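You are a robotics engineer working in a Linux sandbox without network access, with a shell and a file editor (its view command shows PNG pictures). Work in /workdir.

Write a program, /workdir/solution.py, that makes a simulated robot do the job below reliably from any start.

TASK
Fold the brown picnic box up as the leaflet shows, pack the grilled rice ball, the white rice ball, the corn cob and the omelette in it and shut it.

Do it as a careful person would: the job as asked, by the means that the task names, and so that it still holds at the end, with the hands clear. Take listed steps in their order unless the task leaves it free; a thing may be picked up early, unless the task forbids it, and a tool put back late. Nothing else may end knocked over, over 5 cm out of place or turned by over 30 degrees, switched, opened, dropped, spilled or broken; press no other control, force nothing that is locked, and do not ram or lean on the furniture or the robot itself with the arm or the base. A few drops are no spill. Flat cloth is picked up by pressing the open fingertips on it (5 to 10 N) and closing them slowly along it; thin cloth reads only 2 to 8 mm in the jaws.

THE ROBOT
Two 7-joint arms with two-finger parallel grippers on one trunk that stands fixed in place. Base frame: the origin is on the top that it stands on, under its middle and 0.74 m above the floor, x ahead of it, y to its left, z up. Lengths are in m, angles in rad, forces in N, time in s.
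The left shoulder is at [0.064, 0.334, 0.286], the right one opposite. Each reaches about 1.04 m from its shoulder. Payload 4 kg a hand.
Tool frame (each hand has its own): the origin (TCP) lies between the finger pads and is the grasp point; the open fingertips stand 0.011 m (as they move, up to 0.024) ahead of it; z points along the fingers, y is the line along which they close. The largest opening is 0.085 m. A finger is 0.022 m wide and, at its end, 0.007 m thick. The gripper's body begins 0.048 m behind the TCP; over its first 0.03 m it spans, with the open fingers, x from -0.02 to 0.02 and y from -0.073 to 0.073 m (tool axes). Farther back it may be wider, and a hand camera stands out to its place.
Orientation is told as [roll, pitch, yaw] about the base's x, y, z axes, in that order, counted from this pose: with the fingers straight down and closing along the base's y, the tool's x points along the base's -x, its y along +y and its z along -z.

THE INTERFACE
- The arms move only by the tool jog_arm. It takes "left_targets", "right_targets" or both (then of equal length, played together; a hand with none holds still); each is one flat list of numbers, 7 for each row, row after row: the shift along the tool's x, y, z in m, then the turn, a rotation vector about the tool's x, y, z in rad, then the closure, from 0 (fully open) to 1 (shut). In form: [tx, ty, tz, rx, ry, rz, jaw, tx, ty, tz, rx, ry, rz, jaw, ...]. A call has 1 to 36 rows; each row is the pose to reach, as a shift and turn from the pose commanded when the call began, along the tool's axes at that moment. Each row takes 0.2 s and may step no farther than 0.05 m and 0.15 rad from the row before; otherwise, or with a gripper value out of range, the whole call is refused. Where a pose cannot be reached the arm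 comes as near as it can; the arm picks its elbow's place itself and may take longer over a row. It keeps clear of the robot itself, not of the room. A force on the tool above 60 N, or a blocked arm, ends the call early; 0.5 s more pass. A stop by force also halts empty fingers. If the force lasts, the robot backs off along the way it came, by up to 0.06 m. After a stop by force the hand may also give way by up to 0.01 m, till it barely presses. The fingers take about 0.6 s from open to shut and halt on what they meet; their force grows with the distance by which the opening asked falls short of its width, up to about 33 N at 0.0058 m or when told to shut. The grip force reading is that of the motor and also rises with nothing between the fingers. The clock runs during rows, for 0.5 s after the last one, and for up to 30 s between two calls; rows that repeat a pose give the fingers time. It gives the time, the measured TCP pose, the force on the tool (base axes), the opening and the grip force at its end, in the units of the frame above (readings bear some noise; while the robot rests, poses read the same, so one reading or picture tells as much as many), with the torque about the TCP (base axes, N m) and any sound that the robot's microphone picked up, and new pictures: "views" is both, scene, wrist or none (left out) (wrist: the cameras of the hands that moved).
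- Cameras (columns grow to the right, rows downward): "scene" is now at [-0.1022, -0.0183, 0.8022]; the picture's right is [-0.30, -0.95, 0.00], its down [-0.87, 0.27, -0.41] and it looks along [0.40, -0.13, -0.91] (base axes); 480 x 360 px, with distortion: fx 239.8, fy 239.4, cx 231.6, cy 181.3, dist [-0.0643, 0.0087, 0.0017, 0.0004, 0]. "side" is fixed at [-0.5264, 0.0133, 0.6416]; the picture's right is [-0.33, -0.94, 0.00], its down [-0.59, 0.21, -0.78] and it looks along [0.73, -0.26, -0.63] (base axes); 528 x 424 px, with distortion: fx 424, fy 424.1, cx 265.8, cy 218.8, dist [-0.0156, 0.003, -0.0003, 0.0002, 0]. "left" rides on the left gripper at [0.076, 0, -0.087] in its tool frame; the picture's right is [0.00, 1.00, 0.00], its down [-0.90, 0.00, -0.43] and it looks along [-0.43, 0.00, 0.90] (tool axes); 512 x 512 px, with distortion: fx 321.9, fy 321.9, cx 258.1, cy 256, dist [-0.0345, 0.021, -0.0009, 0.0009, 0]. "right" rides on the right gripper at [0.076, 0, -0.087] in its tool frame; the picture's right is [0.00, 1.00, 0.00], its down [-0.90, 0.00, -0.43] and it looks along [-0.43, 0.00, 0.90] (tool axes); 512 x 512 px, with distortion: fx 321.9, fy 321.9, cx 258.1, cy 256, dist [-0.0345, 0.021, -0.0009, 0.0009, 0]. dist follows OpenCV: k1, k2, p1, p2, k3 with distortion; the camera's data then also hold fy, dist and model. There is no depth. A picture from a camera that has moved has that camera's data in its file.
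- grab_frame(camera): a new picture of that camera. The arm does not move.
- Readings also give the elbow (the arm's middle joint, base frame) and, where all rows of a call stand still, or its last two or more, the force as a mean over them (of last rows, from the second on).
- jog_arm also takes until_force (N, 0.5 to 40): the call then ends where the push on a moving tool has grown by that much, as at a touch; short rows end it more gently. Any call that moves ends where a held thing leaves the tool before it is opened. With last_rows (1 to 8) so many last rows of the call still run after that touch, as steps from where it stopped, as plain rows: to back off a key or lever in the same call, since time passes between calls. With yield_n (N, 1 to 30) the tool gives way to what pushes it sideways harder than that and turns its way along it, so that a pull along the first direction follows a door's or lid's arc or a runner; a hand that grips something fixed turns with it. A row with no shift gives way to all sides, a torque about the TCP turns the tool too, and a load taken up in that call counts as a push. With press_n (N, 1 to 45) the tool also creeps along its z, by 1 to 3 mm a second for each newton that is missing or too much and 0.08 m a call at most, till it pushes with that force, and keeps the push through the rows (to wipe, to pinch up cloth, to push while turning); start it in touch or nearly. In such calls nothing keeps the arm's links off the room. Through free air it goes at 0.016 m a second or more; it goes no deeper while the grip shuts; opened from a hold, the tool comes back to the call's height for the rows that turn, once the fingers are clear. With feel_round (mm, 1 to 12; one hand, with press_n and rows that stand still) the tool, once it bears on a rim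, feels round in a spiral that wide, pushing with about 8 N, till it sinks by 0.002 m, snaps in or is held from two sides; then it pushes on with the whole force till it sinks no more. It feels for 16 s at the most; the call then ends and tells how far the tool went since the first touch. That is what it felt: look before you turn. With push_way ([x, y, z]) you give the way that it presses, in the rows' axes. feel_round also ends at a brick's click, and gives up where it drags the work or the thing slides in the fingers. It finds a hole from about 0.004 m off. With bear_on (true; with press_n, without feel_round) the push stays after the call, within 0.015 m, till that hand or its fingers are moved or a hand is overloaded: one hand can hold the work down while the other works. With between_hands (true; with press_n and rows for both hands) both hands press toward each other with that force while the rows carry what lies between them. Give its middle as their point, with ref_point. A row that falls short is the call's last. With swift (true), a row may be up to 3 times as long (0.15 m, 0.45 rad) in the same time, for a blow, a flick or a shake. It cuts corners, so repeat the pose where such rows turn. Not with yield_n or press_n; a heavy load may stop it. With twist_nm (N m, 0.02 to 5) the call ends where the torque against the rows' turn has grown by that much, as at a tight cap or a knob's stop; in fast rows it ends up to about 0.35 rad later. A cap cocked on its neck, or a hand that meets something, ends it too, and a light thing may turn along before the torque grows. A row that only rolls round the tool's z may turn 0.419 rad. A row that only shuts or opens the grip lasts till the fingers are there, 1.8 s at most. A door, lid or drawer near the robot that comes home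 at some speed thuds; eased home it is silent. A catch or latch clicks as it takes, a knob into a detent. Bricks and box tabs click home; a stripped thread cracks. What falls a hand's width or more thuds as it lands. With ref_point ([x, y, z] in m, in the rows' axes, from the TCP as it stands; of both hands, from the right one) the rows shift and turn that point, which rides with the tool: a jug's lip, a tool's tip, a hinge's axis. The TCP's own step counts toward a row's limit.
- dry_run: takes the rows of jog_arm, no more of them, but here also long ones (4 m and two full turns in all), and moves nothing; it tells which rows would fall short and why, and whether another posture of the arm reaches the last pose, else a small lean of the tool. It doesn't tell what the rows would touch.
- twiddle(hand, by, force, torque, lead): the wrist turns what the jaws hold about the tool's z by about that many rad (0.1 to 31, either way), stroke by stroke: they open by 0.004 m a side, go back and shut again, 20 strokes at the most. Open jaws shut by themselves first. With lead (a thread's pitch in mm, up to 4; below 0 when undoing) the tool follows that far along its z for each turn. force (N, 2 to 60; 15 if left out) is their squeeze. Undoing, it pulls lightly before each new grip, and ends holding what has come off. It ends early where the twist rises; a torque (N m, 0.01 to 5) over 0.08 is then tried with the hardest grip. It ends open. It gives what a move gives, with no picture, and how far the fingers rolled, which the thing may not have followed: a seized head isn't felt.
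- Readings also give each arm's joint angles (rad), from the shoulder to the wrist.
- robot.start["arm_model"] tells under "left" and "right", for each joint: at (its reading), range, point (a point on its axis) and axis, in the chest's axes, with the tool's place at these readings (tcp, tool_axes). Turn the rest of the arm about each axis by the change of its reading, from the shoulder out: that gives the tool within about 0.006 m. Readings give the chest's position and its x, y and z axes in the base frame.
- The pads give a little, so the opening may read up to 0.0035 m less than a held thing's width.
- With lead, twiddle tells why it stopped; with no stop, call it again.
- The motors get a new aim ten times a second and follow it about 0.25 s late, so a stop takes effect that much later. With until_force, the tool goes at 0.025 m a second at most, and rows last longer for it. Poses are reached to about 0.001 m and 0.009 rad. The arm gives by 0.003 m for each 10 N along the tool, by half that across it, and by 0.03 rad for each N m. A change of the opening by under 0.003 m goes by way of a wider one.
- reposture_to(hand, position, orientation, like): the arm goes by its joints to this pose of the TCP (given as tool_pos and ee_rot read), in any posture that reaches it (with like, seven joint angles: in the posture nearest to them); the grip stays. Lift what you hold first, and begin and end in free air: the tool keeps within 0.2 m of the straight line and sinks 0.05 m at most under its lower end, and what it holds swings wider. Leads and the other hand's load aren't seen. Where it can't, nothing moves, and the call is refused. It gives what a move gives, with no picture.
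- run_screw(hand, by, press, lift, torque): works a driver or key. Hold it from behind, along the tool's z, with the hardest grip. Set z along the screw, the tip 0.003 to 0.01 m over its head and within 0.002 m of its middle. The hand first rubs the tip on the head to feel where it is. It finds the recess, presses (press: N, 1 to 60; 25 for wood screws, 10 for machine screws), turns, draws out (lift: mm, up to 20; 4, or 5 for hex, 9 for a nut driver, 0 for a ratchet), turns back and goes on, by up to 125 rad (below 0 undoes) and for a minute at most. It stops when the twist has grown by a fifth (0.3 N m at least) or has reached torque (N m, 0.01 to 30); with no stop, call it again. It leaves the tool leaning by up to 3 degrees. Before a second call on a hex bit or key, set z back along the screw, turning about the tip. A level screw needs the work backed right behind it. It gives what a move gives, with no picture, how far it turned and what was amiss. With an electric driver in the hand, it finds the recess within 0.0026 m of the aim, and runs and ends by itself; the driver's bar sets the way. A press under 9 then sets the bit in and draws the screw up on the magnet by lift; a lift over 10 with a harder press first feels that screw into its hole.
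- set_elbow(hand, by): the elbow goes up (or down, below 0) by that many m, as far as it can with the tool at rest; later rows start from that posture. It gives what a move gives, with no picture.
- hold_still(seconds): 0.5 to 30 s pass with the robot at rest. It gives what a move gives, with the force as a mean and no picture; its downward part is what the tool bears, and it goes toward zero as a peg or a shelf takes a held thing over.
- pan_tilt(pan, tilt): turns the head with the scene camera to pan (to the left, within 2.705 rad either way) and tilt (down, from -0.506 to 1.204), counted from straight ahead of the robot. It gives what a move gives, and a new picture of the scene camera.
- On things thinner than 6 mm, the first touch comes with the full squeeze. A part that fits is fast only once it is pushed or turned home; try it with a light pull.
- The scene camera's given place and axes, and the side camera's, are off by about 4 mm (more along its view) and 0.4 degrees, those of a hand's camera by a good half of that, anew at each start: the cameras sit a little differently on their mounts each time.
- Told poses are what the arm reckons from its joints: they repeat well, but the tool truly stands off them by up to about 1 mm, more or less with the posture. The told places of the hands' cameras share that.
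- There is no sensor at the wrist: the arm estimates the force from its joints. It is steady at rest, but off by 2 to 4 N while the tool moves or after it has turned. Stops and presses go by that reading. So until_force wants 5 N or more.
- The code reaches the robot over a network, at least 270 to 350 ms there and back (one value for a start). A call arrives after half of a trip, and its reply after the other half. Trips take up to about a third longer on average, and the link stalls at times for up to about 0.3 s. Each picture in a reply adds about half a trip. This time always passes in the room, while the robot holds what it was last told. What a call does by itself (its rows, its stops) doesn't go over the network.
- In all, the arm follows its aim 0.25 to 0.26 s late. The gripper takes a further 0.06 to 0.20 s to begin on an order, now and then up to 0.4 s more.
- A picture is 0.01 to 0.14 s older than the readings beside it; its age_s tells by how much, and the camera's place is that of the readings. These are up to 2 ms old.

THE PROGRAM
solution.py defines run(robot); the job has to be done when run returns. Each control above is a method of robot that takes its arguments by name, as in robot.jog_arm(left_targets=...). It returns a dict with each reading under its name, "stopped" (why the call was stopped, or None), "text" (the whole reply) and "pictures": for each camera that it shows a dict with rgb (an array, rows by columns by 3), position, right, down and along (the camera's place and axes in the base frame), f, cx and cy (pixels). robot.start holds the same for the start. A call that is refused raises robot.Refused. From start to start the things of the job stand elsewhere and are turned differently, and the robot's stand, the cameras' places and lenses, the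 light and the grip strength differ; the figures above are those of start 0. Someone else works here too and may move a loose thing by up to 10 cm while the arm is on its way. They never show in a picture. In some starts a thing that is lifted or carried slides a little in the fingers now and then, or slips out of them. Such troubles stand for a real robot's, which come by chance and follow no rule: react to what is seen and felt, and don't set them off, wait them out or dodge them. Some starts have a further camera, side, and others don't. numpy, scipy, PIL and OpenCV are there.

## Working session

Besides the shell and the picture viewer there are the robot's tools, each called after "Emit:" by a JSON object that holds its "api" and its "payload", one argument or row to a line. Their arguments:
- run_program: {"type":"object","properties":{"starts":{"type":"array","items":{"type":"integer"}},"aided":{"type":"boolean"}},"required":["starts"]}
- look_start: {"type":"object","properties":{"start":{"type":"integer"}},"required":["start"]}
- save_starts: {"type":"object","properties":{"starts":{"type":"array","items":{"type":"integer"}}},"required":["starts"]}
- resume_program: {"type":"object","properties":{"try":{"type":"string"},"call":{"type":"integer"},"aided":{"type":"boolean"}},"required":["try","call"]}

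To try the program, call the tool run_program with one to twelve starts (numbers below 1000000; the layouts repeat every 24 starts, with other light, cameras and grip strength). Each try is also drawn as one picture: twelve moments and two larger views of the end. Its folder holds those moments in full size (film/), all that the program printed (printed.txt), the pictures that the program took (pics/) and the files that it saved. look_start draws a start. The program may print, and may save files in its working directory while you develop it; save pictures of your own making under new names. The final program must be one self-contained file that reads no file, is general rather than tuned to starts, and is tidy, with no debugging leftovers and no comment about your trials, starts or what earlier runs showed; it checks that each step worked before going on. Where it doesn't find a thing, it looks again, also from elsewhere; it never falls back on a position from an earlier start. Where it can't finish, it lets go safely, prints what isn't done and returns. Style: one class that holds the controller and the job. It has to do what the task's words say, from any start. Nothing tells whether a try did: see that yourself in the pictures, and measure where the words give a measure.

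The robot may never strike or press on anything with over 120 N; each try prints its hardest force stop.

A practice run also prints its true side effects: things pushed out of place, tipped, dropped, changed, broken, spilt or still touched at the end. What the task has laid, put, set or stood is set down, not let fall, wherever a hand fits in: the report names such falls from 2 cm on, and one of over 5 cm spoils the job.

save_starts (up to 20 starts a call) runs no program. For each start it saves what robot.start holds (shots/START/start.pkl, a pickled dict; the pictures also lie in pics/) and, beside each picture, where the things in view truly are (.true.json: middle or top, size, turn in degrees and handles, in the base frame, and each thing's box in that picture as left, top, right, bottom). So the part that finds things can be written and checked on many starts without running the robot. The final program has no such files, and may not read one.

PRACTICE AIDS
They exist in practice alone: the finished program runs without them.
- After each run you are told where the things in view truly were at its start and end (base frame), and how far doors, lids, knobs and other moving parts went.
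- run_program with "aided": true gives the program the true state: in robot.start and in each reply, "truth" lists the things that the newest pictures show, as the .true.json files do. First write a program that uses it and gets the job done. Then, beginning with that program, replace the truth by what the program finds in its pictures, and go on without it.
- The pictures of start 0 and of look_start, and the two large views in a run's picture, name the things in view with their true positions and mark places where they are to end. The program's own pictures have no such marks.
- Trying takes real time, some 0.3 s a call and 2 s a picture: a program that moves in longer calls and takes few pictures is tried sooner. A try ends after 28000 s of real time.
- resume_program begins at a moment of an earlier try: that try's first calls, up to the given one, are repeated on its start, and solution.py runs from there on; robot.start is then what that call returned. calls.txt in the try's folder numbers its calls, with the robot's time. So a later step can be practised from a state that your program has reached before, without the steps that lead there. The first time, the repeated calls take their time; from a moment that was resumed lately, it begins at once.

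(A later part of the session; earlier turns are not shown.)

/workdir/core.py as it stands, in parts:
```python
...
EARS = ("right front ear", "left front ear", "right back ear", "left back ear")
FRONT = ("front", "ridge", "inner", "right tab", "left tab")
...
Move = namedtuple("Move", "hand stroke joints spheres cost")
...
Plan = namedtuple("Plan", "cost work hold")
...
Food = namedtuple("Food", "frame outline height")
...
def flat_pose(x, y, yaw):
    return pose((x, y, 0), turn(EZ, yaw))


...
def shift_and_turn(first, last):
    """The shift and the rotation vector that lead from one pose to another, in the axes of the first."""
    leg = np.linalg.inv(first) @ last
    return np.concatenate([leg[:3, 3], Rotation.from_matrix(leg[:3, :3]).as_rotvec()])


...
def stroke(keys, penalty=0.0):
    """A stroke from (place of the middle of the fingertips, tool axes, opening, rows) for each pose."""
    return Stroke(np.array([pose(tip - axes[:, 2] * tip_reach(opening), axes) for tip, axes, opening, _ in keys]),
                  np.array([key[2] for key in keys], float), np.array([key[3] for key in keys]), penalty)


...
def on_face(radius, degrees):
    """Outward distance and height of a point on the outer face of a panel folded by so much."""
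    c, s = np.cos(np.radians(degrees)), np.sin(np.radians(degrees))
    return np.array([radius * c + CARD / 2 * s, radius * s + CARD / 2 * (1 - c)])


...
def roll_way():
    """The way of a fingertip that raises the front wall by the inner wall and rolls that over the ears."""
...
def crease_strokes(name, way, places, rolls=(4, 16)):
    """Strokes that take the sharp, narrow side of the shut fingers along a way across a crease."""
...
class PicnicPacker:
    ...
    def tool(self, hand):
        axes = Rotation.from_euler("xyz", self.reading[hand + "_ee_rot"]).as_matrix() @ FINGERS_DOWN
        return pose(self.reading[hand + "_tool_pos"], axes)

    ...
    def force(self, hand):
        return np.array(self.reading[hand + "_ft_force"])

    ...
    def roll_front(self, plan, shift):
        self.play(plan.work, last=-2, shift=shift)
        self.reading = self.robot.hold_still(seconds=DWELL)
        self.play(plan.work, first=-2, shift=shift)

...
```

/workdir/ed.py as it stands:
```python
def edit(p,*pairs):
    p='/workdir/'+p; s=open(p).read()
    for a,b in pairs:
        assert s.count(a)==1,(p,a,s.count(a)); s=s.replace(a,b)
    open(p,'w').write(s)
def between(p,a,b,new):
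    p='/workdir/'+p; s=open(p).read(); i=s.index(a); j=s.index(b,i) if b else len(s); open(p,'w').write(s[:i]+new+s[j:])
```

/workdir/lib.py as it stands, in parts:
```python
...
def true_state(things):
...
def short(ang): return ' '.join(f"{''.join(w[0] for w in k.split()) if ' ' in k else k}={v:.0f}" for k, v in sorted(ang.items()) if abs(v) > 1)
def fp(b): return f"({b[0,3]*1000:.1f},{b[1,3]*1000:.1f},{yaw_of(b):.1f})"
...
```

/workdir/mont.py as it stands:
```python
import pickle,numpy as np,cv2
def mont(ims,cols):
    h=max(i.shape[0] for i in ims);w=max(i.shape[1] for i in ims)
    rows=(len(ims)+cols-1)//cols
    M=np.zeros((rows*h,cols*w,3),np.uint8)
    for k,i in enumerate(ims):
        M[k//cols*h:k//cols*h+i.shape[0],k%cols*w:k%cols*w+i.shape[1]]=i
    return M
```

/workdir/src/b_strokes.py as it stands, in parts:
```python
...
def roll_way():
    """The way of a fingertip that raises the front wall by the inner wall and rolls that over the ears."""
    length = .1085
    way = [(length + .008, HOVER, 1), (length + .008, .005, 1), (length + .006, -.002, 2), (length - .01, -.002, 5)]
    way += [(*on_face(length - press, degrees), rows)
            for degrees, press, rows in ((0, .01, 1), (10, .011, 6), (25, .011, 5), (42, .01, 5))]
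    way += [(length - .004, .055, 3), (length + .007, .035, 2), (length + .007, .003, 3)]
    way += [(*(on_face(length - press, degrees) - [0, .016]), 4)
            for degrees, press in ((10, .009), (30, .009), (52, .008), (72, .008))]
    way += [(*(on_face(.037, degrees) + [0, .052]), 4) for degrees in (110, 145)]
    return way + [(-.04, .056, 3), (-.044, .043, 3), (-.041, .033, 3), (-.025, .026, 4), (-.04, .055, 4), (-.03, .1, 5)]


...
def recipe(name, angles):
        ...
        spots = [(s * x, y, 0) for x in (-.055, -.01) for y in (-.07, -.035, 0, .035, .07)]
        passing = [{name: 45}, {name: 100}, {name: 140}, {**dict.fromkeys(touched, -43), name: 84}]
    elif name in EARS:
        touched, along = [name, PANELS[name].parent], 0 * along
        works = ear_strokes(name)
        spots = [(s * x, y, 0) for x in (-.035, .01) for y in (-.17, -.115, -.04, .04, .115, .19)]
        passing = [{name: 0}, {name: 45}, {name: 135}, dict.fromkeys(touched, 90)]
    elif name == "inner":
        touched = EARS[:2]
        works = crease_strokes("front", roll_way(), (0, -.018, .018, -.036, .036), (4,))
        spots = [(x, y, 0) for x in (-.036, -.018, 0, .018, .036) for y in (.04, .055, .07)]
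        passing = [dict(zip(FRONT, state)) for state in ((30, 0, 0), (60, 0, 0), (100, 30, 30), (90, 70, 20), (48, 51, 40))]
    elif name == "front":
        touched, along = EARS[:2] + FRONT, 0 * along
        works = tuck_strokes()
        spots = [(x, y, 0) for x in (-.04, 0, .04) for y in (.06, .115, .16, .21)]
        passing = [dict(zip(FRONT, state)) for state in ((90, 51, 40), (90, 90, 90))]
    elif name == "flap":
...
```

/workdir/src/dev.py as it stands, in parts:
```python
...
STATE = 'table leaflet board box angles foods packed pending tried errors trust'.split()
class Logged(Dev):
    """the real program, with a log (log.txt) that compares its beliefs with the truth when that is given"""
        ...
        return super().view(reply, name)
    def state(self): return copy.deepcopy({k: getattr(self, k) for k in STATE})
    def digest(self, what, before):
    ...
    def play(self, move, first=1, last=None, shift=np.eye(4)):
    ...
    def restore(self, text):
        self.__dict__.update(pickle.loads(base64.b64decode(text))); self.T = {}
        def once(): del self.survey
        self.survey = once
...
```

```bash
cd /workdir && cat runs/056_start12/log.txt
```

```text
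#0 SURVEY
#16   r0 loose lrssss m0.77 s481 d1.9 moved(-2,1,-0.3) err(0,0,-0.1) 
#19   r1 grb ok m0.99 sh1.00 z12 err(-0,0,1.8) tilt 0
#19   r1 wrb ok m0.82 sh1.00 z12 err(-1,-0,2.3) tilt 0
#19   r1 cc ok m0.84 sh1.00 z12 err(-1,-0,0.0) tilt 0
#19   r1 omele ok m0.87 sh1.00 z12 err(-1,0,0.2) tilt 0
#19   table(246.2,-93.8,44.8) leaflet(318.1,11.5,-49.1) board(384.9,-455.6,-36.7) errs (-1,6,-2.1) (1,2,-0.7)
#19 RS 1.3 r(157,-0)z(0.1,0.5)x(-1.0,0.0) l(-55,0)z(0.0,-0.5)x(0.7,0.6) at(233.2,-205.6,53.9) t105
#36   r2 FIRM slr m0.81 s116 d1.2 moved(-0,-0,0.1) err(-0,-0,0.0) 
#44   r3 loose slr m0.74 s178 d1.8 [84 m0.74 l70] [-42 m0.74 l17] [-42 m0.74 l44] moved(3,4,-0.3) err(0,-1,0.4) rs=83
#44 LS 1.5 r(-157,-65)z(-0.1,0.5)x(-1.0,0.0) l(10,-70)z(-0.3,-0.5)x(1.0,-0.1) at(231.7,-201.4,53.7) t233
#55   r4 FIRM slr m0.77 s173 d1.2 moved(0,-0,-0.1) err(0,-1,0.3) 
#64   r5 loose slr m0.64 s135 d1.8 [79 m0.65 l57] [-21 m0.68 l19] [-22 m0.73 l20] moved(7,4,-0.8) err(-0,-2,0.2) ls=79
#64 RBE 0.1 l(147,118)z(0.0,0.0)x(-0.0,1.0) r(10,-170)z(0.0,0.0)x(1.0,-0.0) at(232.4,-193.9,52.9) t315
#74   r6 FIRM slr m0.74 s106 d1.1 moved(-0,0,-0.1) err(-1,-2,0.1) 
#80   r7 loose slr m0.76 s151 d1.6 [89 m0.76 l24] moved(-2,2,0.0) err(-1,-1,-0.3) rbe=90
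#80 RFE 0.3 r(147,-118)z(0.0,0.0)x(-0.0,1.0) l(-35,115)z(0.0,0.0)x(-0.7,0.7) at(229.6,-194.3,52.8) t368
#91   r8 FIRM slr m0.72 s105 d1.1 moved(-1,-1,-0.0) err(0,-0,-0.3) 
#97   r9 loose slr m0.79 s157 d1.6 [89 m0.79 l14] moved(-2,0,-0.3) err(-1,-1,-0.3) rfe=89
#97 LFE 0.6 r(-147,-119)z(-0.0,0.5)x(0.0,0.9) l(-10,115)z(0.0,0.0)x(0.7,0.7) at(228.0,-196.8,52.4) t414
#110   r10 FIRM slr m0.76 s100 d1.2 moved(0,-0,-0.0) err(-0,-1,-0.3) 
#116   r11 loose slr m0.78 s173 d1.5 [90 m0.78 l14] moved(3,3,-0.1) err(-1,-1,-0.2) lfe=89
#116 LBE 0.6 l(-147,119)z(0.0,-0.5)x(0.0,0.9) r(35,-170)z(0.0,0.0)x(0.0,1.0) at(227.9,-192.2,52.3) t463
#127   r12 FIRM slr m0.76 s137 d1.1 moved(0,-0,-0.0) err(-0,-1,-0.2) 
#133   r13 loose slr m0.78 s178 d1.4 [90 m0.78 l21] moved(1,-1,-0.3) err(-1,-2,-0.2) lbe=90
#133 INNER 1.2 r(0,-214)z(-0.2,-0.1)x(-0.0,-1.0) l(0,40)z(0.0,-0.5)x(1.0,-0.0) at(229.3,-191.6,52.0) t513
#145   r14 FIRM slr m0.82 s140 d1.0 moved(0,-0,0.0) err(0,-1,-0.3) 
#154   r15 loose slr m0.73 s220 d1.5 [52,142 m0.74 l66] moved(2,2,0.1) err(0,-1,-0.3) front=49 inner=36 ridge=55
#154 FRONT 0.3 r(-3,-99)z(-0.2,0.4)x(-1.0,-0.1) l(-40,115)z(0.0,-0.3)x(-0.7,0.7) at(229.1,-188.5,52.1) t594
#166   r16 FIRM slr m0.72 s165 d1.1 moved(-0,-0,0.0) err(-0,-1,-0.2) inner=36 ridge=55
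#192   r17 loose slr m0.78 s145 d1.9 [90,270 m0.78 l0] / rslr m0.72 s204 d1.6 [90,269 m0.74 l27] moved(1,3,0.1) err(-1,-1,-0.1) front=89 inner=89 ridge=90 177:heard: click, click
#192 LW 1.3 l(-144,205)z(-0.1,-0.0)x(-1.0,0.0) r(60,205)z(-0.5,0.3)x(0.1,1.0) at(227.3,-186.3,52.2) t689
#208   r18 FIRM slr m0.79 s112 d1.2 moved(0,-0,0.0) err(-0,-1,-0.1) 
#219   r19 loose slr m0.69 s113 d2.3 [103 m0.69 l40] moved(-0,0,-0.1) err(0,-0,-0.1) lw=103
#219 SHIFT 5 to (283.3,-284.4,56.2) t782
#228   r20 FIRM sl m0.83 s56 d1.3 moved(-0,0,-0.0) err(1,-1,-0.0) 
#234   r21 FIRM slr m0.77 s104 d1.2 moved(-0,0,0.1) err(-0,-0,-0.1) 
#234 RW 1.5 l(144,233)z(0.1,0.2)x(1.0,-0.0) r(-10,233)z(0.4,-0.6)x(0.9,0.1) at(283.1,-284.6,56.2) t828
#255   r22 FIRM slr m0.73 s151 d1.2 moved(-0,0,0.1) err(-1,-0,-0.1) 
#266   r23 loose slr m0.67 s160 d2.1 [102 m0.67 l72] moved(1,3,0.1) err(-0,0,0.1) rw=103
#266 SHIFT 4 to (295.0,-240.2,76.4) t952
#282   r24 FIRM slr m0.78 s65 d1.3 moved(-0,-0,0.0) err(1,0,0.0) 
#288   r25 FIRM slr m0.73 s105 d1.3 moved(0,-0,0.0) err(0,-0,0.1) 
#288 FLAP 0.5 l(0,362)z(0.0,0.1)x(0.0,1.0) r(0,150)z(-0.3,0.5)x(-0.1,-0.9) at(295.4,-240.4,76.4) t1022
#301   r26 FIRM slr m0.73 s59 d1.3 moved(-0,-0,0.1) err(0,-0,0.2) 
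#312   r27 loose slr m0.68 s138 d2.9 [104 m0.68 l19] moved(-1,-0,-0.2) err(0,-0,0.3) flap=103
#312 BACK 0.5 l(30,296)z(0.0,0.3)x(1.0,-0.0) r(4,-83)z(0.2,0.0)x(1.0,0.0) at(295.3,-241.9,76.3) t1122
#324   r28 FIRM slr m0.76 s119 d1.2 moved(-0,0,-0.0) err(0,-0,-0.1) 
#334   r29 loose slr m0.76 s224 d1.7 [35,34 m0.76 l70] [58 m0.76 l42] moved(-1,1,0.1) err(-1,1,-0.1) back=35
#334 WRB 0.3 r(-152,-154)z(0.0,0.0)x(0.5,-0.8)  at(294.0,-242.9,76.4) t1225
#341   r30 wrb ok m0.86 sh1.00 z12 err(-0,-1,-0.8) tilt 0
#343   r31 wrb ok m0.86 sh1.00 z12 err(0,-2,3.5) tilt 0
#345   w49.7/45.9 g10
#347   w49.7/45.9 g10
#353   r32 FIRM sr m0.76 s99 d1.3 moved(0,-0,-0.0) err(-1,1,-0.2) 
#354   r33 wrb ok m0.92 sh1.00 z3 err(0,-2,0.7) tilt 0 in(37.6,-34.6,-120.6)
#354 OMELE 0.4 r(-72,-179)z(0.1,0.2)x(-0.3,-0.9)  at(294.1,-242.7,76.3) t1292
#358   r34 omele ok m0.88 sh1.00 z12 err(-1,-1,-0.5) tilt 0
#360   r35 omele ok m0.87 sh1.00 z12 err(-1,-1,0.2) tilt 0
#362   w33.2/30.0 g10
#364   w33.2/30.0 g11
#370   r36 FIRM sr m0.75 s93 d1.3 moved(0,-0,0.0) err(-1,1,-0.2) 
#371   r37 omele ok m0.85 sh1.00 z3 err(-2,-1,0.3) tilt 0 in(37.9,38.3,-120.0)
#371 CC 0.4 r(-227,-120)z(-0.2,0.1)x(0.9,-0.4)  at(294.1,-242.7,76.4) t1341
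#374   r38 cc ok m0.87 sh1.00 z12 err(-0,-3,0.0) tilt 0
#376   r39 cc ok m0.82 sh1.00 z12 err(-0,-3,0.0) tilt 0
#378   w45.9/42.8 g8
#380   w45.9/42.8 g9
#386   r40 FIRM sr m0.75 s80 d1.3 moved(-0,0,-0.0) err(-1,1,-0.2) 
#387   r41 cc ok m0.86 sh1.00 z3 err(-0,-3,-0.0) tilt 0 in(-37.8,37.1,-120.0)
#387 GRB 0.5 r(-294,-86)z(-0.0,0.2)x(0.2,-1.0)  at(294.1,-242.8,76.4) t1392
#391   r42 grb ok m0.99 sh1.00 z12 err(-1,-0,-0.7) tilt 0
#393   r43 grb ok m0.99 sh1.00 z12 err(-1,0,0.5) tilt 0
#395   w48.9/45.9 g10
#397   w48.9/45.9 g10
#403   r44 FIRM sr m0.74 s76 d1.3 moved(-0,-0,-0.0) err(-1,1,-0.2) 
#404   r45 grb ok m0.90 sh1.00 z3 err(-1,0,-0.9) tilt 0 in(-37.7,-33.3,-61.2)
#404 LID 1.1 l(0,301)z(-0.2,-0.0)x(-0.0,-1.0) r(40,34)z(-0.6,-0.4)x(0.4,0.5) at(294.1,-242.8,76.4) t1439
#414   r46 FIRM slr m0.73 s70 d1.4 moved(0,-0,0.0) err(-1,0,-0.1) 
#432   r47 loose slr m0.80 s170 d1.5 [90,179 m0.80 l18] [88 m0.80 l25] moved(-0,-3,-0.3) err(-1,-1,0.3) back=88 lid=92
#440 END real 1629
```

View /workdir/runs/056_start12/film.png

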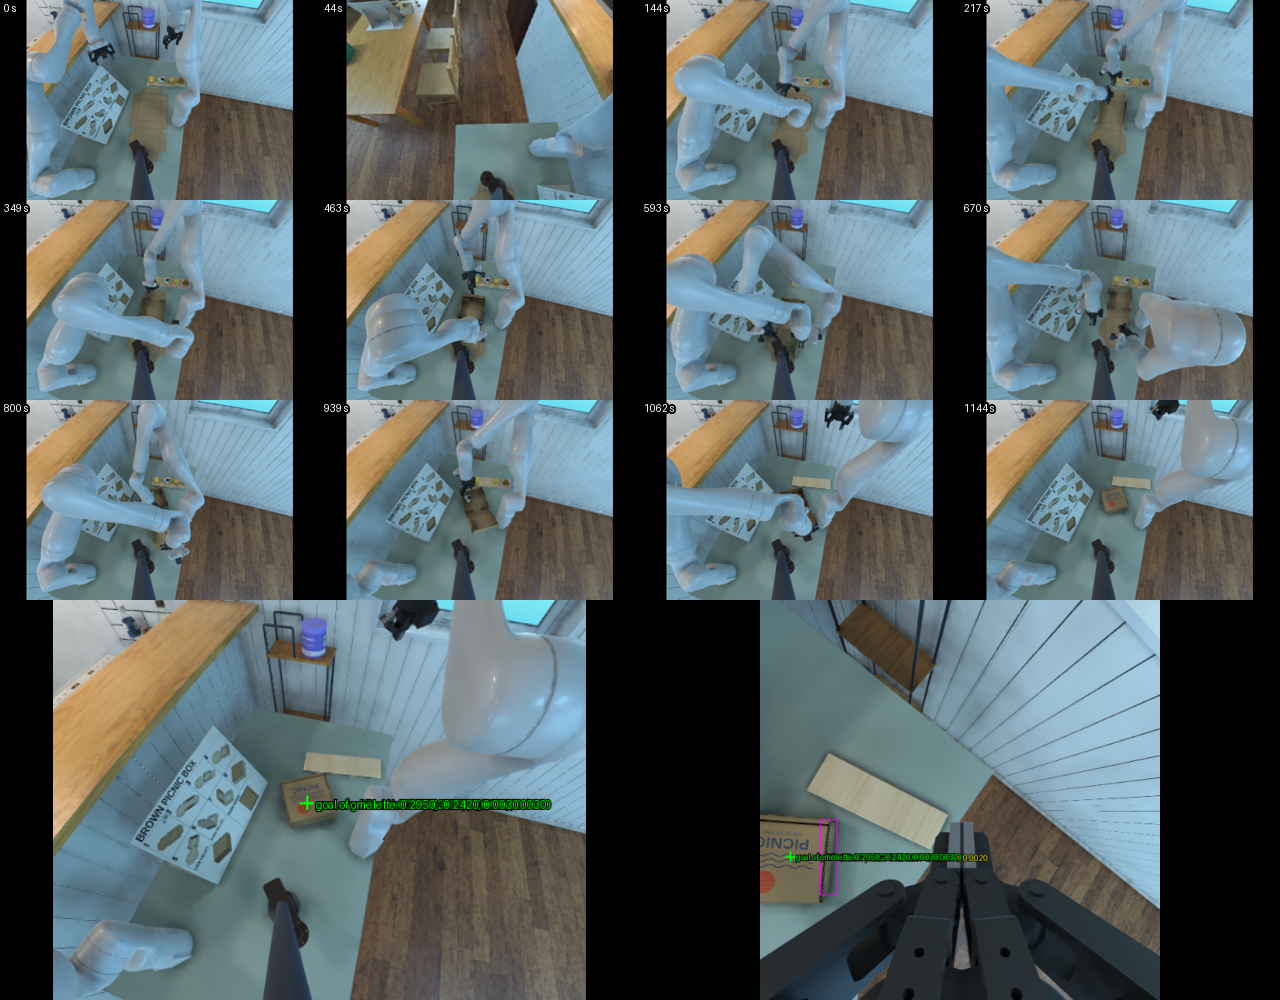

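```bash
cd /workdir && grep -v "FIRM" runs/056_start4/log.txt; echo; grep -v "FIRM\| ok m\|  w" runs/056_start1/log.txt; tail -9 /tmp/simall.txt
```

```text
#0 SURVEY
#15   r0 loose lrssss m0.78 s491 d1.9 moved(-2,1,0.0) err(-1,-1,-0.1) 
#18   r1 grb ok m0.88 sh1.00 z12 err(0,2,-2.9) tilt 0
#18   r1 wrb ok m0.80 sh1.00 z12 err(-1,1,2.6) tilt 0
#18   r1 cc ok m0.87 sh1.00 z12 err(-1,2,-0.0) tilt 0
#18   r1 omele ok m0.82 sh0.99 z12 err(-1,1,1.1) tilt 0
#18   table(315.0,-163.8,44.4) leaflet(437.3,-204.3,-43.0) board(501.5,-574.2,122.2) errs (0,-1,-1.0) (-1,0,0.2)
#18 RS 1.1 l(157,0)z(0.1,-0.2)x(-1.0,0.0) r(-55,-0)z(0.3,0.5)x(0.1,-0.9) at(280.7,-351.3,34.8) t101
#46   r3 loose slr m0.78 s222 d2.0 [84 m0.78 l127] [-44 m0.78 l37] [-44 m0.78 l71] moved(-1,1,-0.1) err(-0,0,-0.2) rs=83
#46 SHIFT 3 to (334.8,-337.4,42.7) t228
#62 LS 0.8 r(-157,-35)z(-0.1,0.2)x(-1.0,0.0) l(55,-35)z(-0.2,-0.3)x(1.0,-0.0) at(334.6,-337.9,42.6) t273
#84   r7 loose slr m0.72 s206 d1.6 [82 m0.75 l98] [-39 m0.77 l15] [-37 m0.77 l47] moved(5,4,-0.9) err(-0,-1,-0.2) ls=82
#84 LFE 0.2 r(-147,-118)z(0.0,0.2)x(-0.0,-1.0) l(35,190)z(0.0,0.0)x(0.7,-0.7) at(335.1,-331.2,41.7) t352
#101   r9 loose slr m0.80 s212 d1.3 [90 m0.80 l21] moved(2,4,-0.0) err(-1,-1,-0.2) lfe=89
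#101 RFE 0.5 r(147,-118)z(0.0,0.0)x(-0.0,-1.0) l(10,190)z(0.0,0.0)x(-0.0,-1.0) at(333.7,-327.5,41.6) t396
#119   r11 loose slr m0.81 s212 d1.3 [90 m0.81 l20] moved(-1,1,-0.1) err(-2,-1,-0.2) rfe=90
#119 SHIFT 7 to (191.7,-173.6,49.4) t456
#134 RBE 0.2 l(147,118)z(0.0,0.0)x(-0.0,-1.0) r(10,-170)z(-0.2,0.3)x(-0.0,-1.0) at(191.3,-173.5,49.3) t494
#153   r15 loose slr m0.78 s192 d1.3 [90 m0.78 l21] moved(-2,-0,0.1) err(-1,-1,-0.4) rbe=90
#153 LBE 0.3 l(-147,118)z(0.0,-0.2)x(0.0,1.0) r(35,-170)z(-0.2,0.3)x(-0.0,-1.0) at(190.1,-175.1,49.2) t543
#171   r17 loose slr m0.80 s219 d1.3 [90 m0.80 l25] moved(1,1,-0.7) err(-1,-1,-0.5) lbe=91
#171 INNER 0.5 r(0,-214)z(-0.2,-0.1)x(-0.0,-1.0) l(-0,70)z(0.2,-0.3)x(-1.0,-0.0) at(190.0,-173.3,48.5) t596
#198   r19 loose slr m0.61 s152 d1.6 [4,9 m0.76 l76] / lslr m0.56 s211 d1.4 [6,6 m0.73 l111] moved(2,2,0.8) err(-1,-1,-0.2) ridge=12
#198 TROUBLE the inner has not stayed folded
#201 TROUBLE the hands cannot get at the inner
#203 SURVEY
#221   r20 loose lrssss m0.74 s455 d1.1 moved(-1,0,0.0) err(-1,-1,-0.2) 
#225   r21 grb ok m0.87 sh1.00 z12 err(2,1,-1.4) tilt 0
#225   r21 wrb ok m0.79 sh1.00 z12 err(0,0,-2.1) tilt 0
#225   r21 cc ok m0.88 sh1.00 z12 err(0,1,0.0) tilt 0
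#225   r21 omele ok m0.85 sh1.00 z12 err(1,1,0.1) tilt 0
#225   table(313.8,-163.8,44.7) leaflet(441.1,-201.6,-44.2) board(502.0,-573.6,121.9) errs (1,4,-2.2) (-1,-1,-0.1)
#225 TROUBLE the hands cannot get at the inner
#231 END real 808

#0 SURVEY
#14   r0 loose lrssss m0.76 s472 d1.7 moved(-3,-2,-0.2) err(1,1,0.0) 
#17   table(246.2,-92.5,44.8) leaflet(283.1,11.8,-44.5) board(508.2,-453.4,-30.8) errs (-3,5,-1.5) (-0,1,0.2)
#17 RS 1.4 l(157,0)z(0.1,-0.2)x(-1.0,-0.0) r(-55,-0)z(-0.0,0.7)x(-0.7,0.5) at(176.6,-174.4,64.3) t100
#46   r3 loose slr m0.80 s234 d1.8 [84 m0.80 l111] [-43 m0.80 l25] [-44 m0.80 l88] moved(-2,-2,0.2) err(1,0,-0.1) rs=83
#46 SHIFT 4 to (177.1,-107.3,48.5) t244
#60 LS 1.8 l(-157,-35)z(-0.1,-0.5)x(1.0,-0.0) r(10,-35)z(-0.3,0.5)x(0.6,-0.6) at(177.0,-107.8,48.4) t294
#86   r7 loose slr m0.70 s152 d2.0 [85 m0.70 l64] [-43 m0.70 l51] [-43 m0.70 l26] moved(-2,-0,-0.4) err(-1,0,0.1) ls=83
#86 LBE 0.7 l(-147,125)z(0.0,0.2)x(0.0,1.0) r(35,-170)z(-0.2,0.3)x(0.7,-0.7) at(176.7,-108.9,48.1) t381
#103   r9 loose slr m0.69 s184 d1.4 [90 m0.69 l10] moved(1,-0,-0.4) err(-0,-1,-0.3) lbe=89
#103 RBE 1.2 r(147,118)z(0.0,0.0)x(-0.0,1.0) l(-35,-115)z(-0.5,-0.0)x(-0.6,0.7) at(178.3,-108.2,47.4) t425
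#129   r11 loose slr m0.78 s169 d1.6 [90 m0.78 l18] moved(0,4,0.9) err(-0,-0,0.2) rbe=90
#129 LFE 1.3 r(-147,-122)z(0.0,0.6)x(-0.0,-0.8) l(35,-40)z(0.0,0.0)x(0.0,1.0) at(175.4,-105.5,48.4) t485
#153   r13 loose slr m0.74 s191 d1.7 [89 m0.74 l58] moved(2,1,0.0) err(1,-0,0.1) lfe=90
#153 SHIFT 5 to (148.0,-201.0,64.3) t568
#169 RFE 0.2 l(147,-118)z(0.0,0.0)x(-0.0,1.0) r(-35,-170)z(0.0,0.3)x(-0.0,-1.0) at(148.5,-201.0,64.3) t607
#187   r17 loose slr m0.70 s161 d1.4 [104 m0.76 l43] moved(-0,-0,-0.0) err(0,-1,-0.1) rfe=104
#187 INNER 0.6 r(0,-214)z(-0.5,-0.1)x(-0.0,-1.0) l(0,70)z(-0.2,-0.3)x(-1.0,0.0) at(149.1,-201.9,64.2) t648
#210   r19 loose slr m0.64 s154 d1.6 [53,141 m0.66 l29] moved(3,-0,0.6) err(1,-1,-0.1) front=49 inner=34 ridge=57 rfe=89
#210 FRONT 0.4 l(-0,-99)z(0.0,0.4)x(1.0,0.0) r(-40,210)z(0.0,-0.3)x(-0.0,-1.0) at(150.5,-199.7,64.7) t729
#251   r21 loose slr m0.74 s144 d1.6 [89,269 m0.74 l7] moved(0,0,0.3) err(1,0,0.3) front=90 inner=90 ridge=90 rfe=90 243:heard: click, click
#251 SHIFT 7 to (318.5,-339.4,29.1) t842
#270 FLAP 0.6 l(0,362)z(-0.2,0.1)x(0.0,1.0) r(0,150)z(-0.3,0.2)x(-0.7,-0.7) at(319.1,-339.3,29.1) t905
#295   r25 loose slr m0.76 s181 d2.2 [104 m0.76 l55] moved(-1,-0,0.4) err(1,0,-0.1) flap=103
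#295 LW 0.7 l(-144,233)z(-0.1,-0.2)x(-1.0,0.0) r(60,233)z(-0.2,0.3)x(-0.0,-1.0) at(318.8,-340.6,29.6) t995
#316   r27 loose slr m0.71 s177 d1.7 [103 m0.71 l45] moved(0,2,-0.2) err(2,0,0.2) lw=103
#316 SHIFT 4 to (318.7,-282.9,53.4) t1105
#332 RW 1.9 r(144,205)z(0.1,0.6)x(-1.0,-0.0) l(-10,205)z(0.2,-0.3)x(-0.7,0.7) at(318.9,-282.6,53.5) t1172
#360   r31 loose slr m0.72 s186 d2.0 [102 m0.72 l66] moved(-7,1,-0.8) err(1,-0,0.3) rfe=90 rw=103
#360 BACK 0.8 l(-38,295)z(-0.5,0.3)x(0.9,0.2) r(4,-83)z(0.2,0.0)x(1.0,0.0) at(314.2,-288.1,52.8) t1285
#383   r33 loose slr m0.72 s133 d1.9 [34,34 m0.72 l28] [59 m0.72 l29] moved(-1,-0,-0.2) err(0,0,-0.3) back=35 rfe=90
#383 GRB 0.3 r(-136,-267)z(0.0,0.0)x(-0.4,-0.9)  at(313.2,-289.1,52.6) t1392
#402 WRB 0.4 r(21,-251)z(-0.2,0.1)x(0.8,-0.5)  at(313.2,-289.1,52.7) t1458
#419 CC 0.5 r(-57,-257)z(-0.2,0.1)x(0.9,-0.4)  at(312.9,-289.0,52.7) t1511
#436 OMELE 0.5 r(107,-237)z(-0.1,0.2)x(0.2,-0.9)  at(312.4,-289.3,52.8) t1558
#453 LID 0.9 r(0,301)z(-0.2,0.0)x(-0.0,-1.0) l(-40,32)z(0.0,-0.5)x(0.7,0.6) at(312.5,-289.2,52.9) t1603
#477   r51 loose slr m0.81 s164 d1.5 [90,180 m0.81 l70] [88 m0.81 l13] moved(-1,-4,2.4) err(1,0,-0.1) back=88 lid=93 rfe=90
#483 END real 1775
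15 ls:r1.2 > rs:l1.3 rbe:l0.1 rfe:r0.1 lfe:r0.4 > lbe:l0.3 inne:r0.6 fron:r0.5 > flap:r0.6 lw:l1.1 > rw:r1.1 back:r0.5 wrb:r1.3 grb:r1.0 omel:r1.5 > cc:r0.3 lid:r0.9 | calls 250 t 101
16 > ls:l1.4 > rs:l1.5 lbe:l0.3 rbe:l0.3 rfe:l0.2 lfe:l1.3 > inne:l0.8 fron:l0.2 flap:r0.4 > rw:l0.8 > lw:r2.1 > back:l0.7 wrb:l1.3 cc:l1.3 > grb:l0.8 omel:l1.4 lid:l1.1 | calls 319 t 170
17 rs:l0.8 > ls:l0.9 rbe:l0.3 lbe:l0.6 rfe:l1.0 > lfe:l0.5 inne:r0.9 fron:l0.5 flap:l0.6 lw:r0.7 > rw:r1.4 back:r0.2 wrb:r0.3 omel:r0.4 cc:r0.5 grb:r0.6 lid:l0.7 | calls 256 t 42
18 rs:l0.8 ls:r0.6 rbe:l0.1 lfe:r0.2 rfe:r0.2 > lbe:l0.6 inne:r0.4 fron:r0.1 flap:l0.3 rw:r0.5 > lw:r1.6 > back:l0.3 cc:r0.2 wrb:r0.3 grb:r0.3 omel:r0.3 lid:r1.0 | calls 215 t 46
19 > rs:l0.6 > ls:r1.4 lfe:r0.6 > rfe:l0.4 lbe:l0.5 rbe:l0.6 inne:r0.7 fron:r0.6 > flap:r0.4 lw:l0.8 > rw:r1.3 back:r0.3 grb:r0.9 wrb:r1.1 cc:r1.2 > omel:r0.5 > lid:r0.9 | calls 256 t 106
20 ls:r1.5 > rs:l1.8 rfe:l0.4 rbe:l0.6 lbe:l0.8 lfe:r1.1 > inne:r0.6 fron:r0.5 > lw:l0.4 > flap:l0.7 > rw:l2.0 back:l0.8 wrb:r0.4 omel:r0.4 cc:r0.5 grb:r0.8 > lid:r1.2 | calls 250 t 75
21 rs:l0.6 > ls:r1.2 lfe:r0.3 rfe:r0.6 > lbe:l0.3 rbe:l0.7 inne:r0.6 fron:r0.5 > lw:l1.0 > flap:l0.9 > > > rw:l1.6 back:l0.8 cc:r0.2 wrb:r0.3 omel:r0.3 grb:r0.3 lid:r1.0 | calls 242 t 98
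22 > ls:r1.0 > rs:r1.2 lfe:r0.2 lbe:l0.2 rfe:r0.3 > rbe:r0.4 inne:l1.3 fron:l0.4 > lw:l0.9 > flap:l1.8 > rw:r1.7 > back:l0.7 grb:r1.5 cc:r1.4 > wrb:r1.0 omel:r1.3 > lid:l1.3 | calls 384 t 133
23 rs:l1.1 > ls:r1.6 rbe:l0.1 rfe:r0.1 lfe:r0.5 > lbe:l0.2 inne:r0.6 fron:r0.3 > lw:l0.5 flap:l0.5 > rw:r1.3 back:l1.1 grb:r0.5 cc:r0.8 wrb:r0.8 omel:r0.6 lid:r0.8 | calls 229 t 61
```

```bash
cd /workdir && grep -n "#1[789]" runs/056_start4/log.txt; sed -n 172,200p runs/056_start4/calls.txt | cut -c1-200; ls runs/056_start4/pics | grep png | sed -n 50,75p; cat sh.py
```

```text
3:#18   r1 grb ok m0.88 sh1.00 z12 err(0,2,-2.9) tilt 0
4:#18   r1 wrb ok m0.80 sh1.00 z12 err(-1,1,2.6) tilt 0
5:#18   r1 cc ok m0.87 sh1.00 z12 err(-1,2,-0.0) tilt 0
6:#18   r1 omele ok m0.82 sh0.99 z12 err(-1,1,1.1) tilt 0
7:#18   table(315.0,-163.8,44.4) leaflet(437.3,-204.3,-43.0) board(501.5,-574.2,122.2) errs (0,-1,-1.0) (-1,0,0.2)
8:#18 RS 1.1 l(157,0)z(0.1,-0.2)x(-1.0,0.0) r(-55,-0)z(0.3,0.5)x(0.1,-0.9) at(280.7,-351.3,34.8) t101
31:#171   r17 loose slr m0.80 s219 d1.3 [90 m0.80 l25] moved(1,1,-0.7) err(-1,-1,-0.5) lbe=91
32:#171 INNER 0.5 r(0,-214)z(-0.2,-0.1)x(-0.0,-1.0) l(-0,70)z(0.2,-0.3)x(-1.0,-0.0) at(190.0,-173.3,48.5) t596
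33:#183   r18 FIRM slr m0.80 s107 d1.0 moved(-0,-0,0.0) err(-0,-1,-0.5) 
34:#198   r19 loose slr m0.61 s152 d1.6 [4,9 m0.76 l76] / lslr m0.56 s211 d1.4 [6,6 m0.73 l111] moved(2,2,0.8) err(-1,-1,-0.2) ridge=12
35:#198 TROUBLE the inner has not stayed folded
172 424.5 s jog_arm
173 426.2 s reposture_to
174 430.3 s reposture_to
175 432.6 s reposture_to
176 436.7 s jog_arm
177 437.9 s jog_arm
178 439.5 s jog_arm
179 441.1 s jog_arm
180 442.6 s jog_arm
181 442.9 s grab_frame
182 443.4 s grab_frame
183 443.9 s grab_frame
184 452.9 s jog_arm
185 460.9 s jog_arm
186 461.9 s jog_arm
187 468.7 s hold_still
188 471.3 s jog_arm
189 473.5 s jog_arm
190 474.1 s grab_frame
191 474.6 s grab_frame
192 475.1 s grab_frame
193 482.2 s reposture_to
194 484.1 s reposture_to
195 486.3 s reposture_to
196 493.7 s reposture_to
197 495.3 s jog_arm
198 495.6 s grab_frame
199 502.1 s jog_arm
200 504.1 s jog_arm
172_right.png
176_scene.png
177_left.png
178_right.png
189_scene.png
190_left.png
191_right.png
195_scene.png
196_left.png
197_right.png
208_scene.png
209_left.png
210_right.png
218_scene.png
219_left.png
220_right.png
226_left.png
237_scene.png
238_scene.png
239_scene.png
240_scene.png
244_left.png
251_right.png
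255_right.png
import sys,glob
from mont import *
# sh.py run pattern cols scale [start end]
fs=sorted(glob.glob(f'runs/{sys.argv[1]}*/{sys.argv[2]}.png'))
if len(sys.argv)>5: fs=eval('fs['+sys.argv[5]+']')
sc=float(sys.argv[4]);ims=[]
for f in fs:
    i=cv2.resize(cv2.imread(f),None,fx=sc,fy=sc,interpolation=cv2.INTER_AREA if sc<1 else cv2.INTER_CUBIC);cv2.putText(i,f.split('/')[-1][:-4],(3,14),0,.5,(0,0,255),1);ims.append(i)
cv2.imwrite('v/a.png',mont(ims,int(sys.argv[3])))
```

```bash
cd /workdir
python - <<'E'
from ed import *
edit('src/dev.py',
("def state(self): return copy.deepcopy({k: getattr(self, k) for k in STATE})",
 "def state(self): return copy.deepcopy({k: {n: tuple(f) for n, f in getattr(self, k).items()} if k in ('foods', 'packed') else getattr(self, k) for k in STATE})"),
("self.__dict__.update(pickle.loads(base64.b64decode(text))); self.T = {}",
 "self.__dict__.update(pickle.loads(base64.b64decode(text))); self.T = {}\n        self.foods, self.packed = ({n: Food(*f) for n, f in d.items()} for d in (self.foods, self.packed))"))
E
cat > e10.py <<'E'
def run(robot):
    P = Logged(robot); P.box = flat_pose(.1900, -.1733, 48.5); P.step = 'inner'; P.stepwise = {'inner': 1}
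    P.opening = {'left': 0, 'right': 0}
    S = crease_strokes("front", roll_way(), (0,), (4,))
    s = min(S, key=lambda s: np.linalg.norm(shift_and_turn(P.tool('right'), P.box @ s.poses[0]) * [10, 10, 10, 1, 1, 1]))
    print(shift_and_turn(P.tool('right'), P.box @ s.poses[0]))
    m = Move('right', s._replace(poses=P.box @ s.poses), None, None, 0)
    P.aim['right'] = m.stroke.poses[0]
    P.play(m, last=9)
E
./mk e10.py; cat mk
```

```text
#!/bin/bash
# ./mk [experiment file] : build solution.py (with dev helpers if an experiment is given) and lib.py
cd /workdir
cat src/a_head.py src/b_*.py src/c_*.py $(ls src/d_*.py 2>/dev/null) src/e_job.py > core.py
python3 -c "
open('lib.py','w').write(open('core.py').read()+open('src/dev.py').read().replace('LAYOUTS_HERE',open('lay.txt').read()).replace('ARM_HERE',open('armmodel.txt').read()))"
if [ -n "$1" ]; then cat lib.py $1 > solution.py; else cp core.py solution.py; fi
```

Emit:
{"api": "resume_program", "payload": {
  "try": "056_start4",
  "call": 183,
  "aided": true
}}

```text
start 4: the program ran to its end; ended at 468 s after 34 calls; force stops 0; side effects: picnic is still touched; picture: runs/057_start4/film.png
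truly, at the start (base frame, m): brown picnic box middle [0.281, -0.35, 0.002], turned 35.0 degrees; grilled rice ball middle [0.601, -0.513, 0.025], turned 152.0 degrees; brown picnic box inside top [0.28, -0.349, 0.003], turned 35.0 degrees; white rice ball middle [0.462, -0.597, 0.025], turned 114.0 degrees; corn cob middle [0.534, -0.552, 0.026], turned 122.0 degrees; omelette middle [0.397, -0.639, 0.023], turned 128.0 degrees; leaflet middle [0.502, -0.132, 0.133], turned -42.0 degrees; brown picnic box right lid wing middle [0.237, -0.109, 0.002], turned to 0.0 degrees (shut 90.0, open 0.0); brown picnic box right back ear middle [0.309, -0.195, 0.002], turned to 0.0 degrees (shut 90.0, open 0.0); brown picnic box inner wall middle [0.378, -0.489, 0.002], turned to -0.0 degrees (shut 90.0, open 0.0); brown picnic box wall top middle [0.362, -0.466, 0.002], turned to -0.0 degrees (shut 90.0, open 0.0); brown picnic box front wall middle [0.345, -0.442, 0.002], turned to -0.0 degrees (shut 90.0, open 0.0); brown picnic box right front ear middle [0.437, -0.379, 0.002], turned to -0.0 degrees (shut 90.0, open 0.0); pale serving board middle [0.501, -0.573, 0.006], turned 122.0 degrees; brown picnic box right side middle [0.373, -0.286, 0.002], turned to 0.0 degrees (shut 90.0, open 0.0); brown picnic box left front ear middle [0.253, -0.507, 0.002], turned to -0.0 degrees (shut 90.0, open 0.0)
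truly, at the end (base frame, m): brown picnic box middle [0.188, -0.172, 0.001], turned 49.0 degrees; grilled rice ball middle [0.601, -0.513, 0.025], turned 152.0 degrees; brown picnic box inside top [0.187, -0.17, 0.003], turned 49.0 degrees; white rice ball middle [0.462, -0.597, 0.025], turned 114.0 degrees; corn cob middle [0.534, -0.552, 0.026], turned 122.0 degrees; omelette middle [0.397, -0.639, 0.023], turned 128.0 degrees; brown picnic box back wall middle [0.103, -0.098, 0.002], turned to 0.2 degrees (shut 90.0, open 0.0); brown picnic box left back ear middle [0.087, -0.162, 0.028], turned to 90.8 degrees (shut 90.0, open 0.0); brown picnic box right back ear middle [0.163, -0.073, 0.027], turned to 89.4 degrees (shut 90.0, open 0.0); brown picnic box inner wall middle [0.317, -0.282, 0.002], turned to -1.6 degrees (shut 90.0, open 0.0); brown picnic box wall top middle [0.295, -0.264, 0.002], turned to 1.8 degrees (shut 90.0, open 0.0); brown picnic box left side middle [0.131, -0.238, 0.027], turned to 88.2 degrees (shut 90.0, open 0.0); brown picnic box right side middle [0.245, -0.106, 0.027], turned to 90.6 degrees (shut 90.0, open 0.0); brown picnic box front wall middle [0.273, -0.245, 0.002], turned to 0.2 degrees (shut 90.0, open 0.0); brown picnic box right front ear middle [0.289, -0.183, 0.027], turned to 89.2 degrees (shut 90.0, open 0.0); brown picnic box left front ear middle [0.214, -0.27, 0.028], turned to 88.4 degrees (shut 90.0, open 0.0)
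truly, parts that move: brown picnic box right lid wing turns from 90 (shut) to 0 (open) degrees: 0 at the start, 0 to 0.4 on the way, 0.4 at the end; brown picnic box right back ear turns from 90 (shut) to 0 (open) degrees: 0 at the start, -78.9 to 93.5 on the way, 89.4 at the end; brown picnic box inner wall turns from 90 (shut) to 0 (open) degrees: -0 at the start, -1.6 to 12.7 on the way, -1.6 at the end; brown picnic box wall top turns from 90 (shut) to 0 (open) degrees: -0 at the start, -0.5 to 13.6 on the way, 1.8 at the end; brown picnic box front wall turns from 90 (shut) to 0 (open) degrees: -0 at the start, -0 to 10.8 on the way, 0.2 at the end; brown picnic box right front ear turns from 90 (shut) to 0 (open) degrees: -0 at the start, -78.9 to 102.7 on the way, 89.2 at the end; brown picnic box right side turns from 90 (shut) to 0 (open) degrees: 0 at the start, 0 to 161.1 on the way, 90.6 at the end; brown picnic box left front ear turns from 90 (shut) to 0 (open) degrees: -0 at the start, -70.3 to 90.1 on the way, 88.4 at the end
[-0.001 -0.    -0.    -0.     0.004 -0.002]
  1 [  -2. -214.    6.] F [-0.  2. -1.] [-1.  2. 27.] w0.0 g29 (0.4,0.3,0.4) lbe=91 lfe=88 ls=88 rbe=89 rfe=89 rs=91
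  2 [  -2. -213.    2.] F [0. 1. 5.] [-1.  2. 27.] w0.0 g29 (0.4,0.3,0.4) 
  3 [  -2. -205.    2.] F [ -2. -14.   2.] [-0.  3. 28.] w0.0 g26 (0.4,1.4,0.6) 
  4 [  -1. -205.    3.] F [  0. -13.  -2.] [-0.  4. 28.] w0.0 g26 (0.6,2.3,0.8) 
  5 [  -2. -201.   19.] F [ 0. -9. -1.] [-0.  4. 28.] w0.0 g26 (0.4,2.6,0.8) front=3 inner=7 ridge=7
  6 [  -1. -193.   43.] F [ 0. -7.  1.] [ 0.  4. 28.] w0.0 g26 (0.3,2.7,0.8) front=11 inner=13 ridge=14
  7 [  -3. -174.   68.] F [ 0.  2. -1.] [ 0.  5. 28.] w0.0 g29 (0.3,2.5,0.8) inner=-2 ridge=2
  8 [  -4. -205.   56.] F [-1.  1. -3.] [ 0.  5. 28.] w0.0 g28 (0.3,2.5,0.8)
```

```bash
cd /workdir && cat > e10.py <<'E'
def run(robot):
    P = Logged(robot); P.box = flat_pose(.1900, -.1733, 48.5)
    P.opening = {'left': 0, 'right': 0}
    def truth():
        box, ang, _ = true_state(sum((robot.grab_frame(camera=c)['truth'] for c in ('right', 'scene')), [])); return box, ang
    def go(way):
        S = crease_strokes("front", way, (0,), (4,))
        s = min(S, key=lambda s: np.linalg.norm(shift_and_turn(P.tool('right'), P.box @ s.poses[0])[3:]))
        P.play(Move('right', s._replace(poses=P.box @ s.poses), None, None, 0), first=0)
    L = .1085
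    b0, _ = truth(); bias = np.linalg.inv(b0) @ P.box
    for press, rows, z, up in ((.010, 5, -.002, 6), (.010, 5, -.002, 6), (.007, 5, -.002, 6), (.005, 5, -.002, 6), (.010, 5, 0, 6), (.010, 5, -.004, 6), (.014, 7, -.002, 6), (.014, 7, -.002, 3)):
        go([(L + .008, .02, 1), (L + .008, .005, 1), (L + .006, z, 2), (L - press, z, rows), (*on_face(L - press, 0), 1), (*on_face(L - press - .001, 10), up)])
        F = P.box[:3, :3].T @ P.force('right'); box, ang = truth()
        print(press, rows, z, up, 'F', F.round(0), fp(np.linalg.inv(P.box) @ box), short({k: ang.get(k, 0) for k in FRONT}))
        go([(*on_face(L - .004, 0), 3), (L + .008, .005, 2)])
        box, ang = truth(); P.box = box @ bias; print('    back', short({k: ang.get(k, 0) for k in FRONT}))
E
./mk e10.py
```

```text
(no output)
```

Emit:
{"api": "resume_program", "payload": {
  "try": "056_start4",
  "call": 183,
  "aided": true
}}

```text
start 4: the program ran to its end; ended at 507 s after 52 calls; force stops 0; side effects: picnic is still touched; picture: runs/058_start4/film.png
truly, at the start (base frame, m): brown picnic box middle [0.281, -0.35, 0.002], turned 35.0 degrees; grilled rice ball middle [0.601, -0.513, 0.025], turned 152.0 degrees; brown picnic box inside top [0.28, -0.349, 0.003], turned 35.0 degrees; white rice ball middle [0.462, -0.597, 0.025], turned 114.0 degrees; corn cob middle [0.534, -0.552, 0.026], turned 122.0 degrees; omelette middle [0.397, -0.639, 0.023], turned 128.0 degrees; leaflet middle [0.502, -0.132, 0.133], turned -42.0 degrees; brown picnic box right lid wing middle [0.237, -0.109, 0.002], turned to 0.0 degrees (shut 90.0, open 0.0); brown picnic box right back ear middle [0.309, -0.195, 0.002], turned to 0.0 degrees (shut 90.0, open 0.0);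 brown picnic box inner wall middle [0.378, -0.489, 0.002], turned to -0.0 degrees (shut 90.0, open 0.0); brown picnic box wall top middle [0.362, -0.466, 0.002], turned to -0.0 degrees (shut 90.0, open 0.0); brown picnic box front wall middle [0.345, -0.442, 0.002], turned to -0.0 degrees (shut 90.0, open 0.0); brown picnic box right front ear middle [0.437, -0.379, 0.002], turned to -0.0 degrees (shut 90.0, open 0.0); pale serving board middle [0.501, -0.573, 0.006], turned 122.0 degrees; brown picnic box right side middle [0.373, -0.286, 0.002], turned to 0.0 degrees (shut 90.0, open 0.0); brown picnic box left front ear middle [0.253, -0.507, 0.002], turned to -0.0 degrees (shut 90.0, open 0.0)
truly, at the end (base frame, m): brown picnic box middle [0.186, -0.168, 0.001], turned 51.0 degrees; grilled rice ball middle [0.601, -0.513, 0.025], turned 152.0 degrees; brown picnic box inside top [0.185, -0.167, 0.003], turned 51.0 degrees; white rice ball middle [0.462, -0.597, 0.025], turned 114.0 degrees; corn cob middle [0.534, -0.552, 0.026], turned 122.0 degrees; omelette middle [0.397, -0.639, 0.023], turned 128.0 degrees; brown picnic box back wall middle [0.099, -0.098, 0.002], turned to 0.3 degrees (shut 90.0, open 0.0); brown picnic box inner wall middle [0.318, -0.275, 0.003], turned to 1.2 degrees (shut 90.0, open 0.0); brown picnic box left back ear middle [0.085, -0.162, 0.028], turned to 90.8 degrees (shut 90.0, open 0.0); brown picnic box right back ear middle [0.157, -0.071, 0.027], turned to 89.4 degrees (shut 90.0, open 0.0); brown picnic box wall top middle [0.296, -0.257, 0.002], turned to 1.2 degrees (shut 90.0, open 0.0); brown picnic box front wall middle [0.274, -0.239, 0.002], turned to 0.1 degrees (shut 90.0, open 0.0); brown picnic box left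 side middle [0.131, -0.236, 0.027], turned to 88.2 degrees (shut 90.0, open 0.0); brown picnic box right side middle [0.24, -0.101, 0.027], turned to 90.6 degrees (shut 90.0, open 0.0); brown picnic box right front ear middle [0.287, -0.176, 0.027], turned to 89.1 degrees (shut 90.0, open 0.0); brown picnic box left front ear middle [0.215, -0.266, 0.028], turned to 88.4 degrees (shut 90.0, open 0.0)
truly, parts that move: brown picnic box right lid wing turns from 90 (shut) to 0 (open) degrees: 0 at the start, 0 to 0 on the way, 0 at the end; brown picnic box right back ear turns from 90 (shut) to 0 (open) degrees: 0 at the start, 0 to 89.4 on the way, 89.4 at the end; brown picnic box inner wall turns from 90 (shut) to 0 (open) degrees: -0 at the start, -0 to 12.2 on the way, 1.2 at the end; brown picnic box wall top turns from 90 (shut) to 0 (open) degrees: -0 at the start, -0.3 to 11.8 on the way, 1.2 at the end; brown picnic box front wall turns from 90 (shut) to 0 (open) degrees: -0 at the start, -0.1 to 6.7 on the way, 0.1 at the end; brown picnic box right front ear turns from 90 (shut) to 0 (open) degrees: -0 at the start, -0 to 89.2 on the way, 89.1 at the end; brown picnic box right side turns from 90 (shut) to 0 (open) degrees: 0 at the start, 0 to 90.6 on the way, 90.6 at the end; brown picnic box left front ear turns from 90 (shut) to 0 (open) degrees: -0 at the start, -0 to 88.4 on the way, 88.4 at the end
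0.01 5 -0.002 6 F [ -1. -11.  -0.] (0.4,1.9,0.8) front=2 inner=8 ridge=8
    back 
0.01 5 -0.002 6 F [  1. -11.   0.] (0.4,1.5,0.8) front=2 inner=9 ridge=9
    back inner=1 ridge=1
0.007 5 -0.002 6 F [-2. -8.  0.] (0.2,0.3,0.6) front=5 inner=6 ridge=6
    back inner=1 ridge=1
0.005 5 -0.002 6 F [ 1. -4. -0.] (0.2,0.3,0.5) front=7 inner=5 ridge=6
    back inner=1 ridge=1
0.01 5 0 6 F [  1. -10.   1.] (0.7,1.0,0.8) front=2 inner=11 ridge=11
    back inner=1 ridge=1
0.01 5 -0.004 6 F [  1. -12.   1.] (0.3,0.8,0.7) inner=11 ridge=11
    back inner=1 ridge=1
0.014 7 -0.002 6 F [ -2. -16.   2.] (0.6,2.8,0.9) inner=12 ridge=12
    back inner=1 ridge=1
0.014 7 -0.002 3 F [ -1. -16.   4.] (0.7,2.0,0.9) inner=12 ridge=12
    back inner=1 ridge=1
```

```bash
cd /workdir && python - <<'E'
from ed import *
edit('src/b_strokes.py',
("((0, .01, 1), (10, .011, 6), (25, .011, 5), (42, .01, 5))", "((0, .01, 1), (10, .011, 6), (25, .015, 5), (36, .018, 3), (46, .019, 3))"),
("""        touched = EARS[:2]
        works = crease_strokes("front", roll_way()""", """        touched = EARS[:2] + FRONT
        works = crease_strokes("front", roll_way()"""))
E
cat > e10.py <<'E'
def run(robot):
    P = Logged(robot); P.box = flat_pose(.1900, -.1733, 48.5); P.step = 'inner'; P.stepwise = {'inner': 5}
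    P.opening = {'left': 0, 'right': 0}
    S = crease_strokes("front", roll_way(), (0,), (4,))
    s = min(S, key=lambda s: np.linalg.norm(shift_and_turn(P.tool('right'), P.box @ s.poses[0]) * [10, 10, 10, 1, 1, 1]))
    m = Move('right', s._replace(poses=P.box @ s.poses), None, None, 0)
    P.aim['right'] = m.stroke.poses[0]
    P.roll_front(Plan(0, m, None), np.eye(4))
E
./mk e10.py
```

```text
(no output)
```

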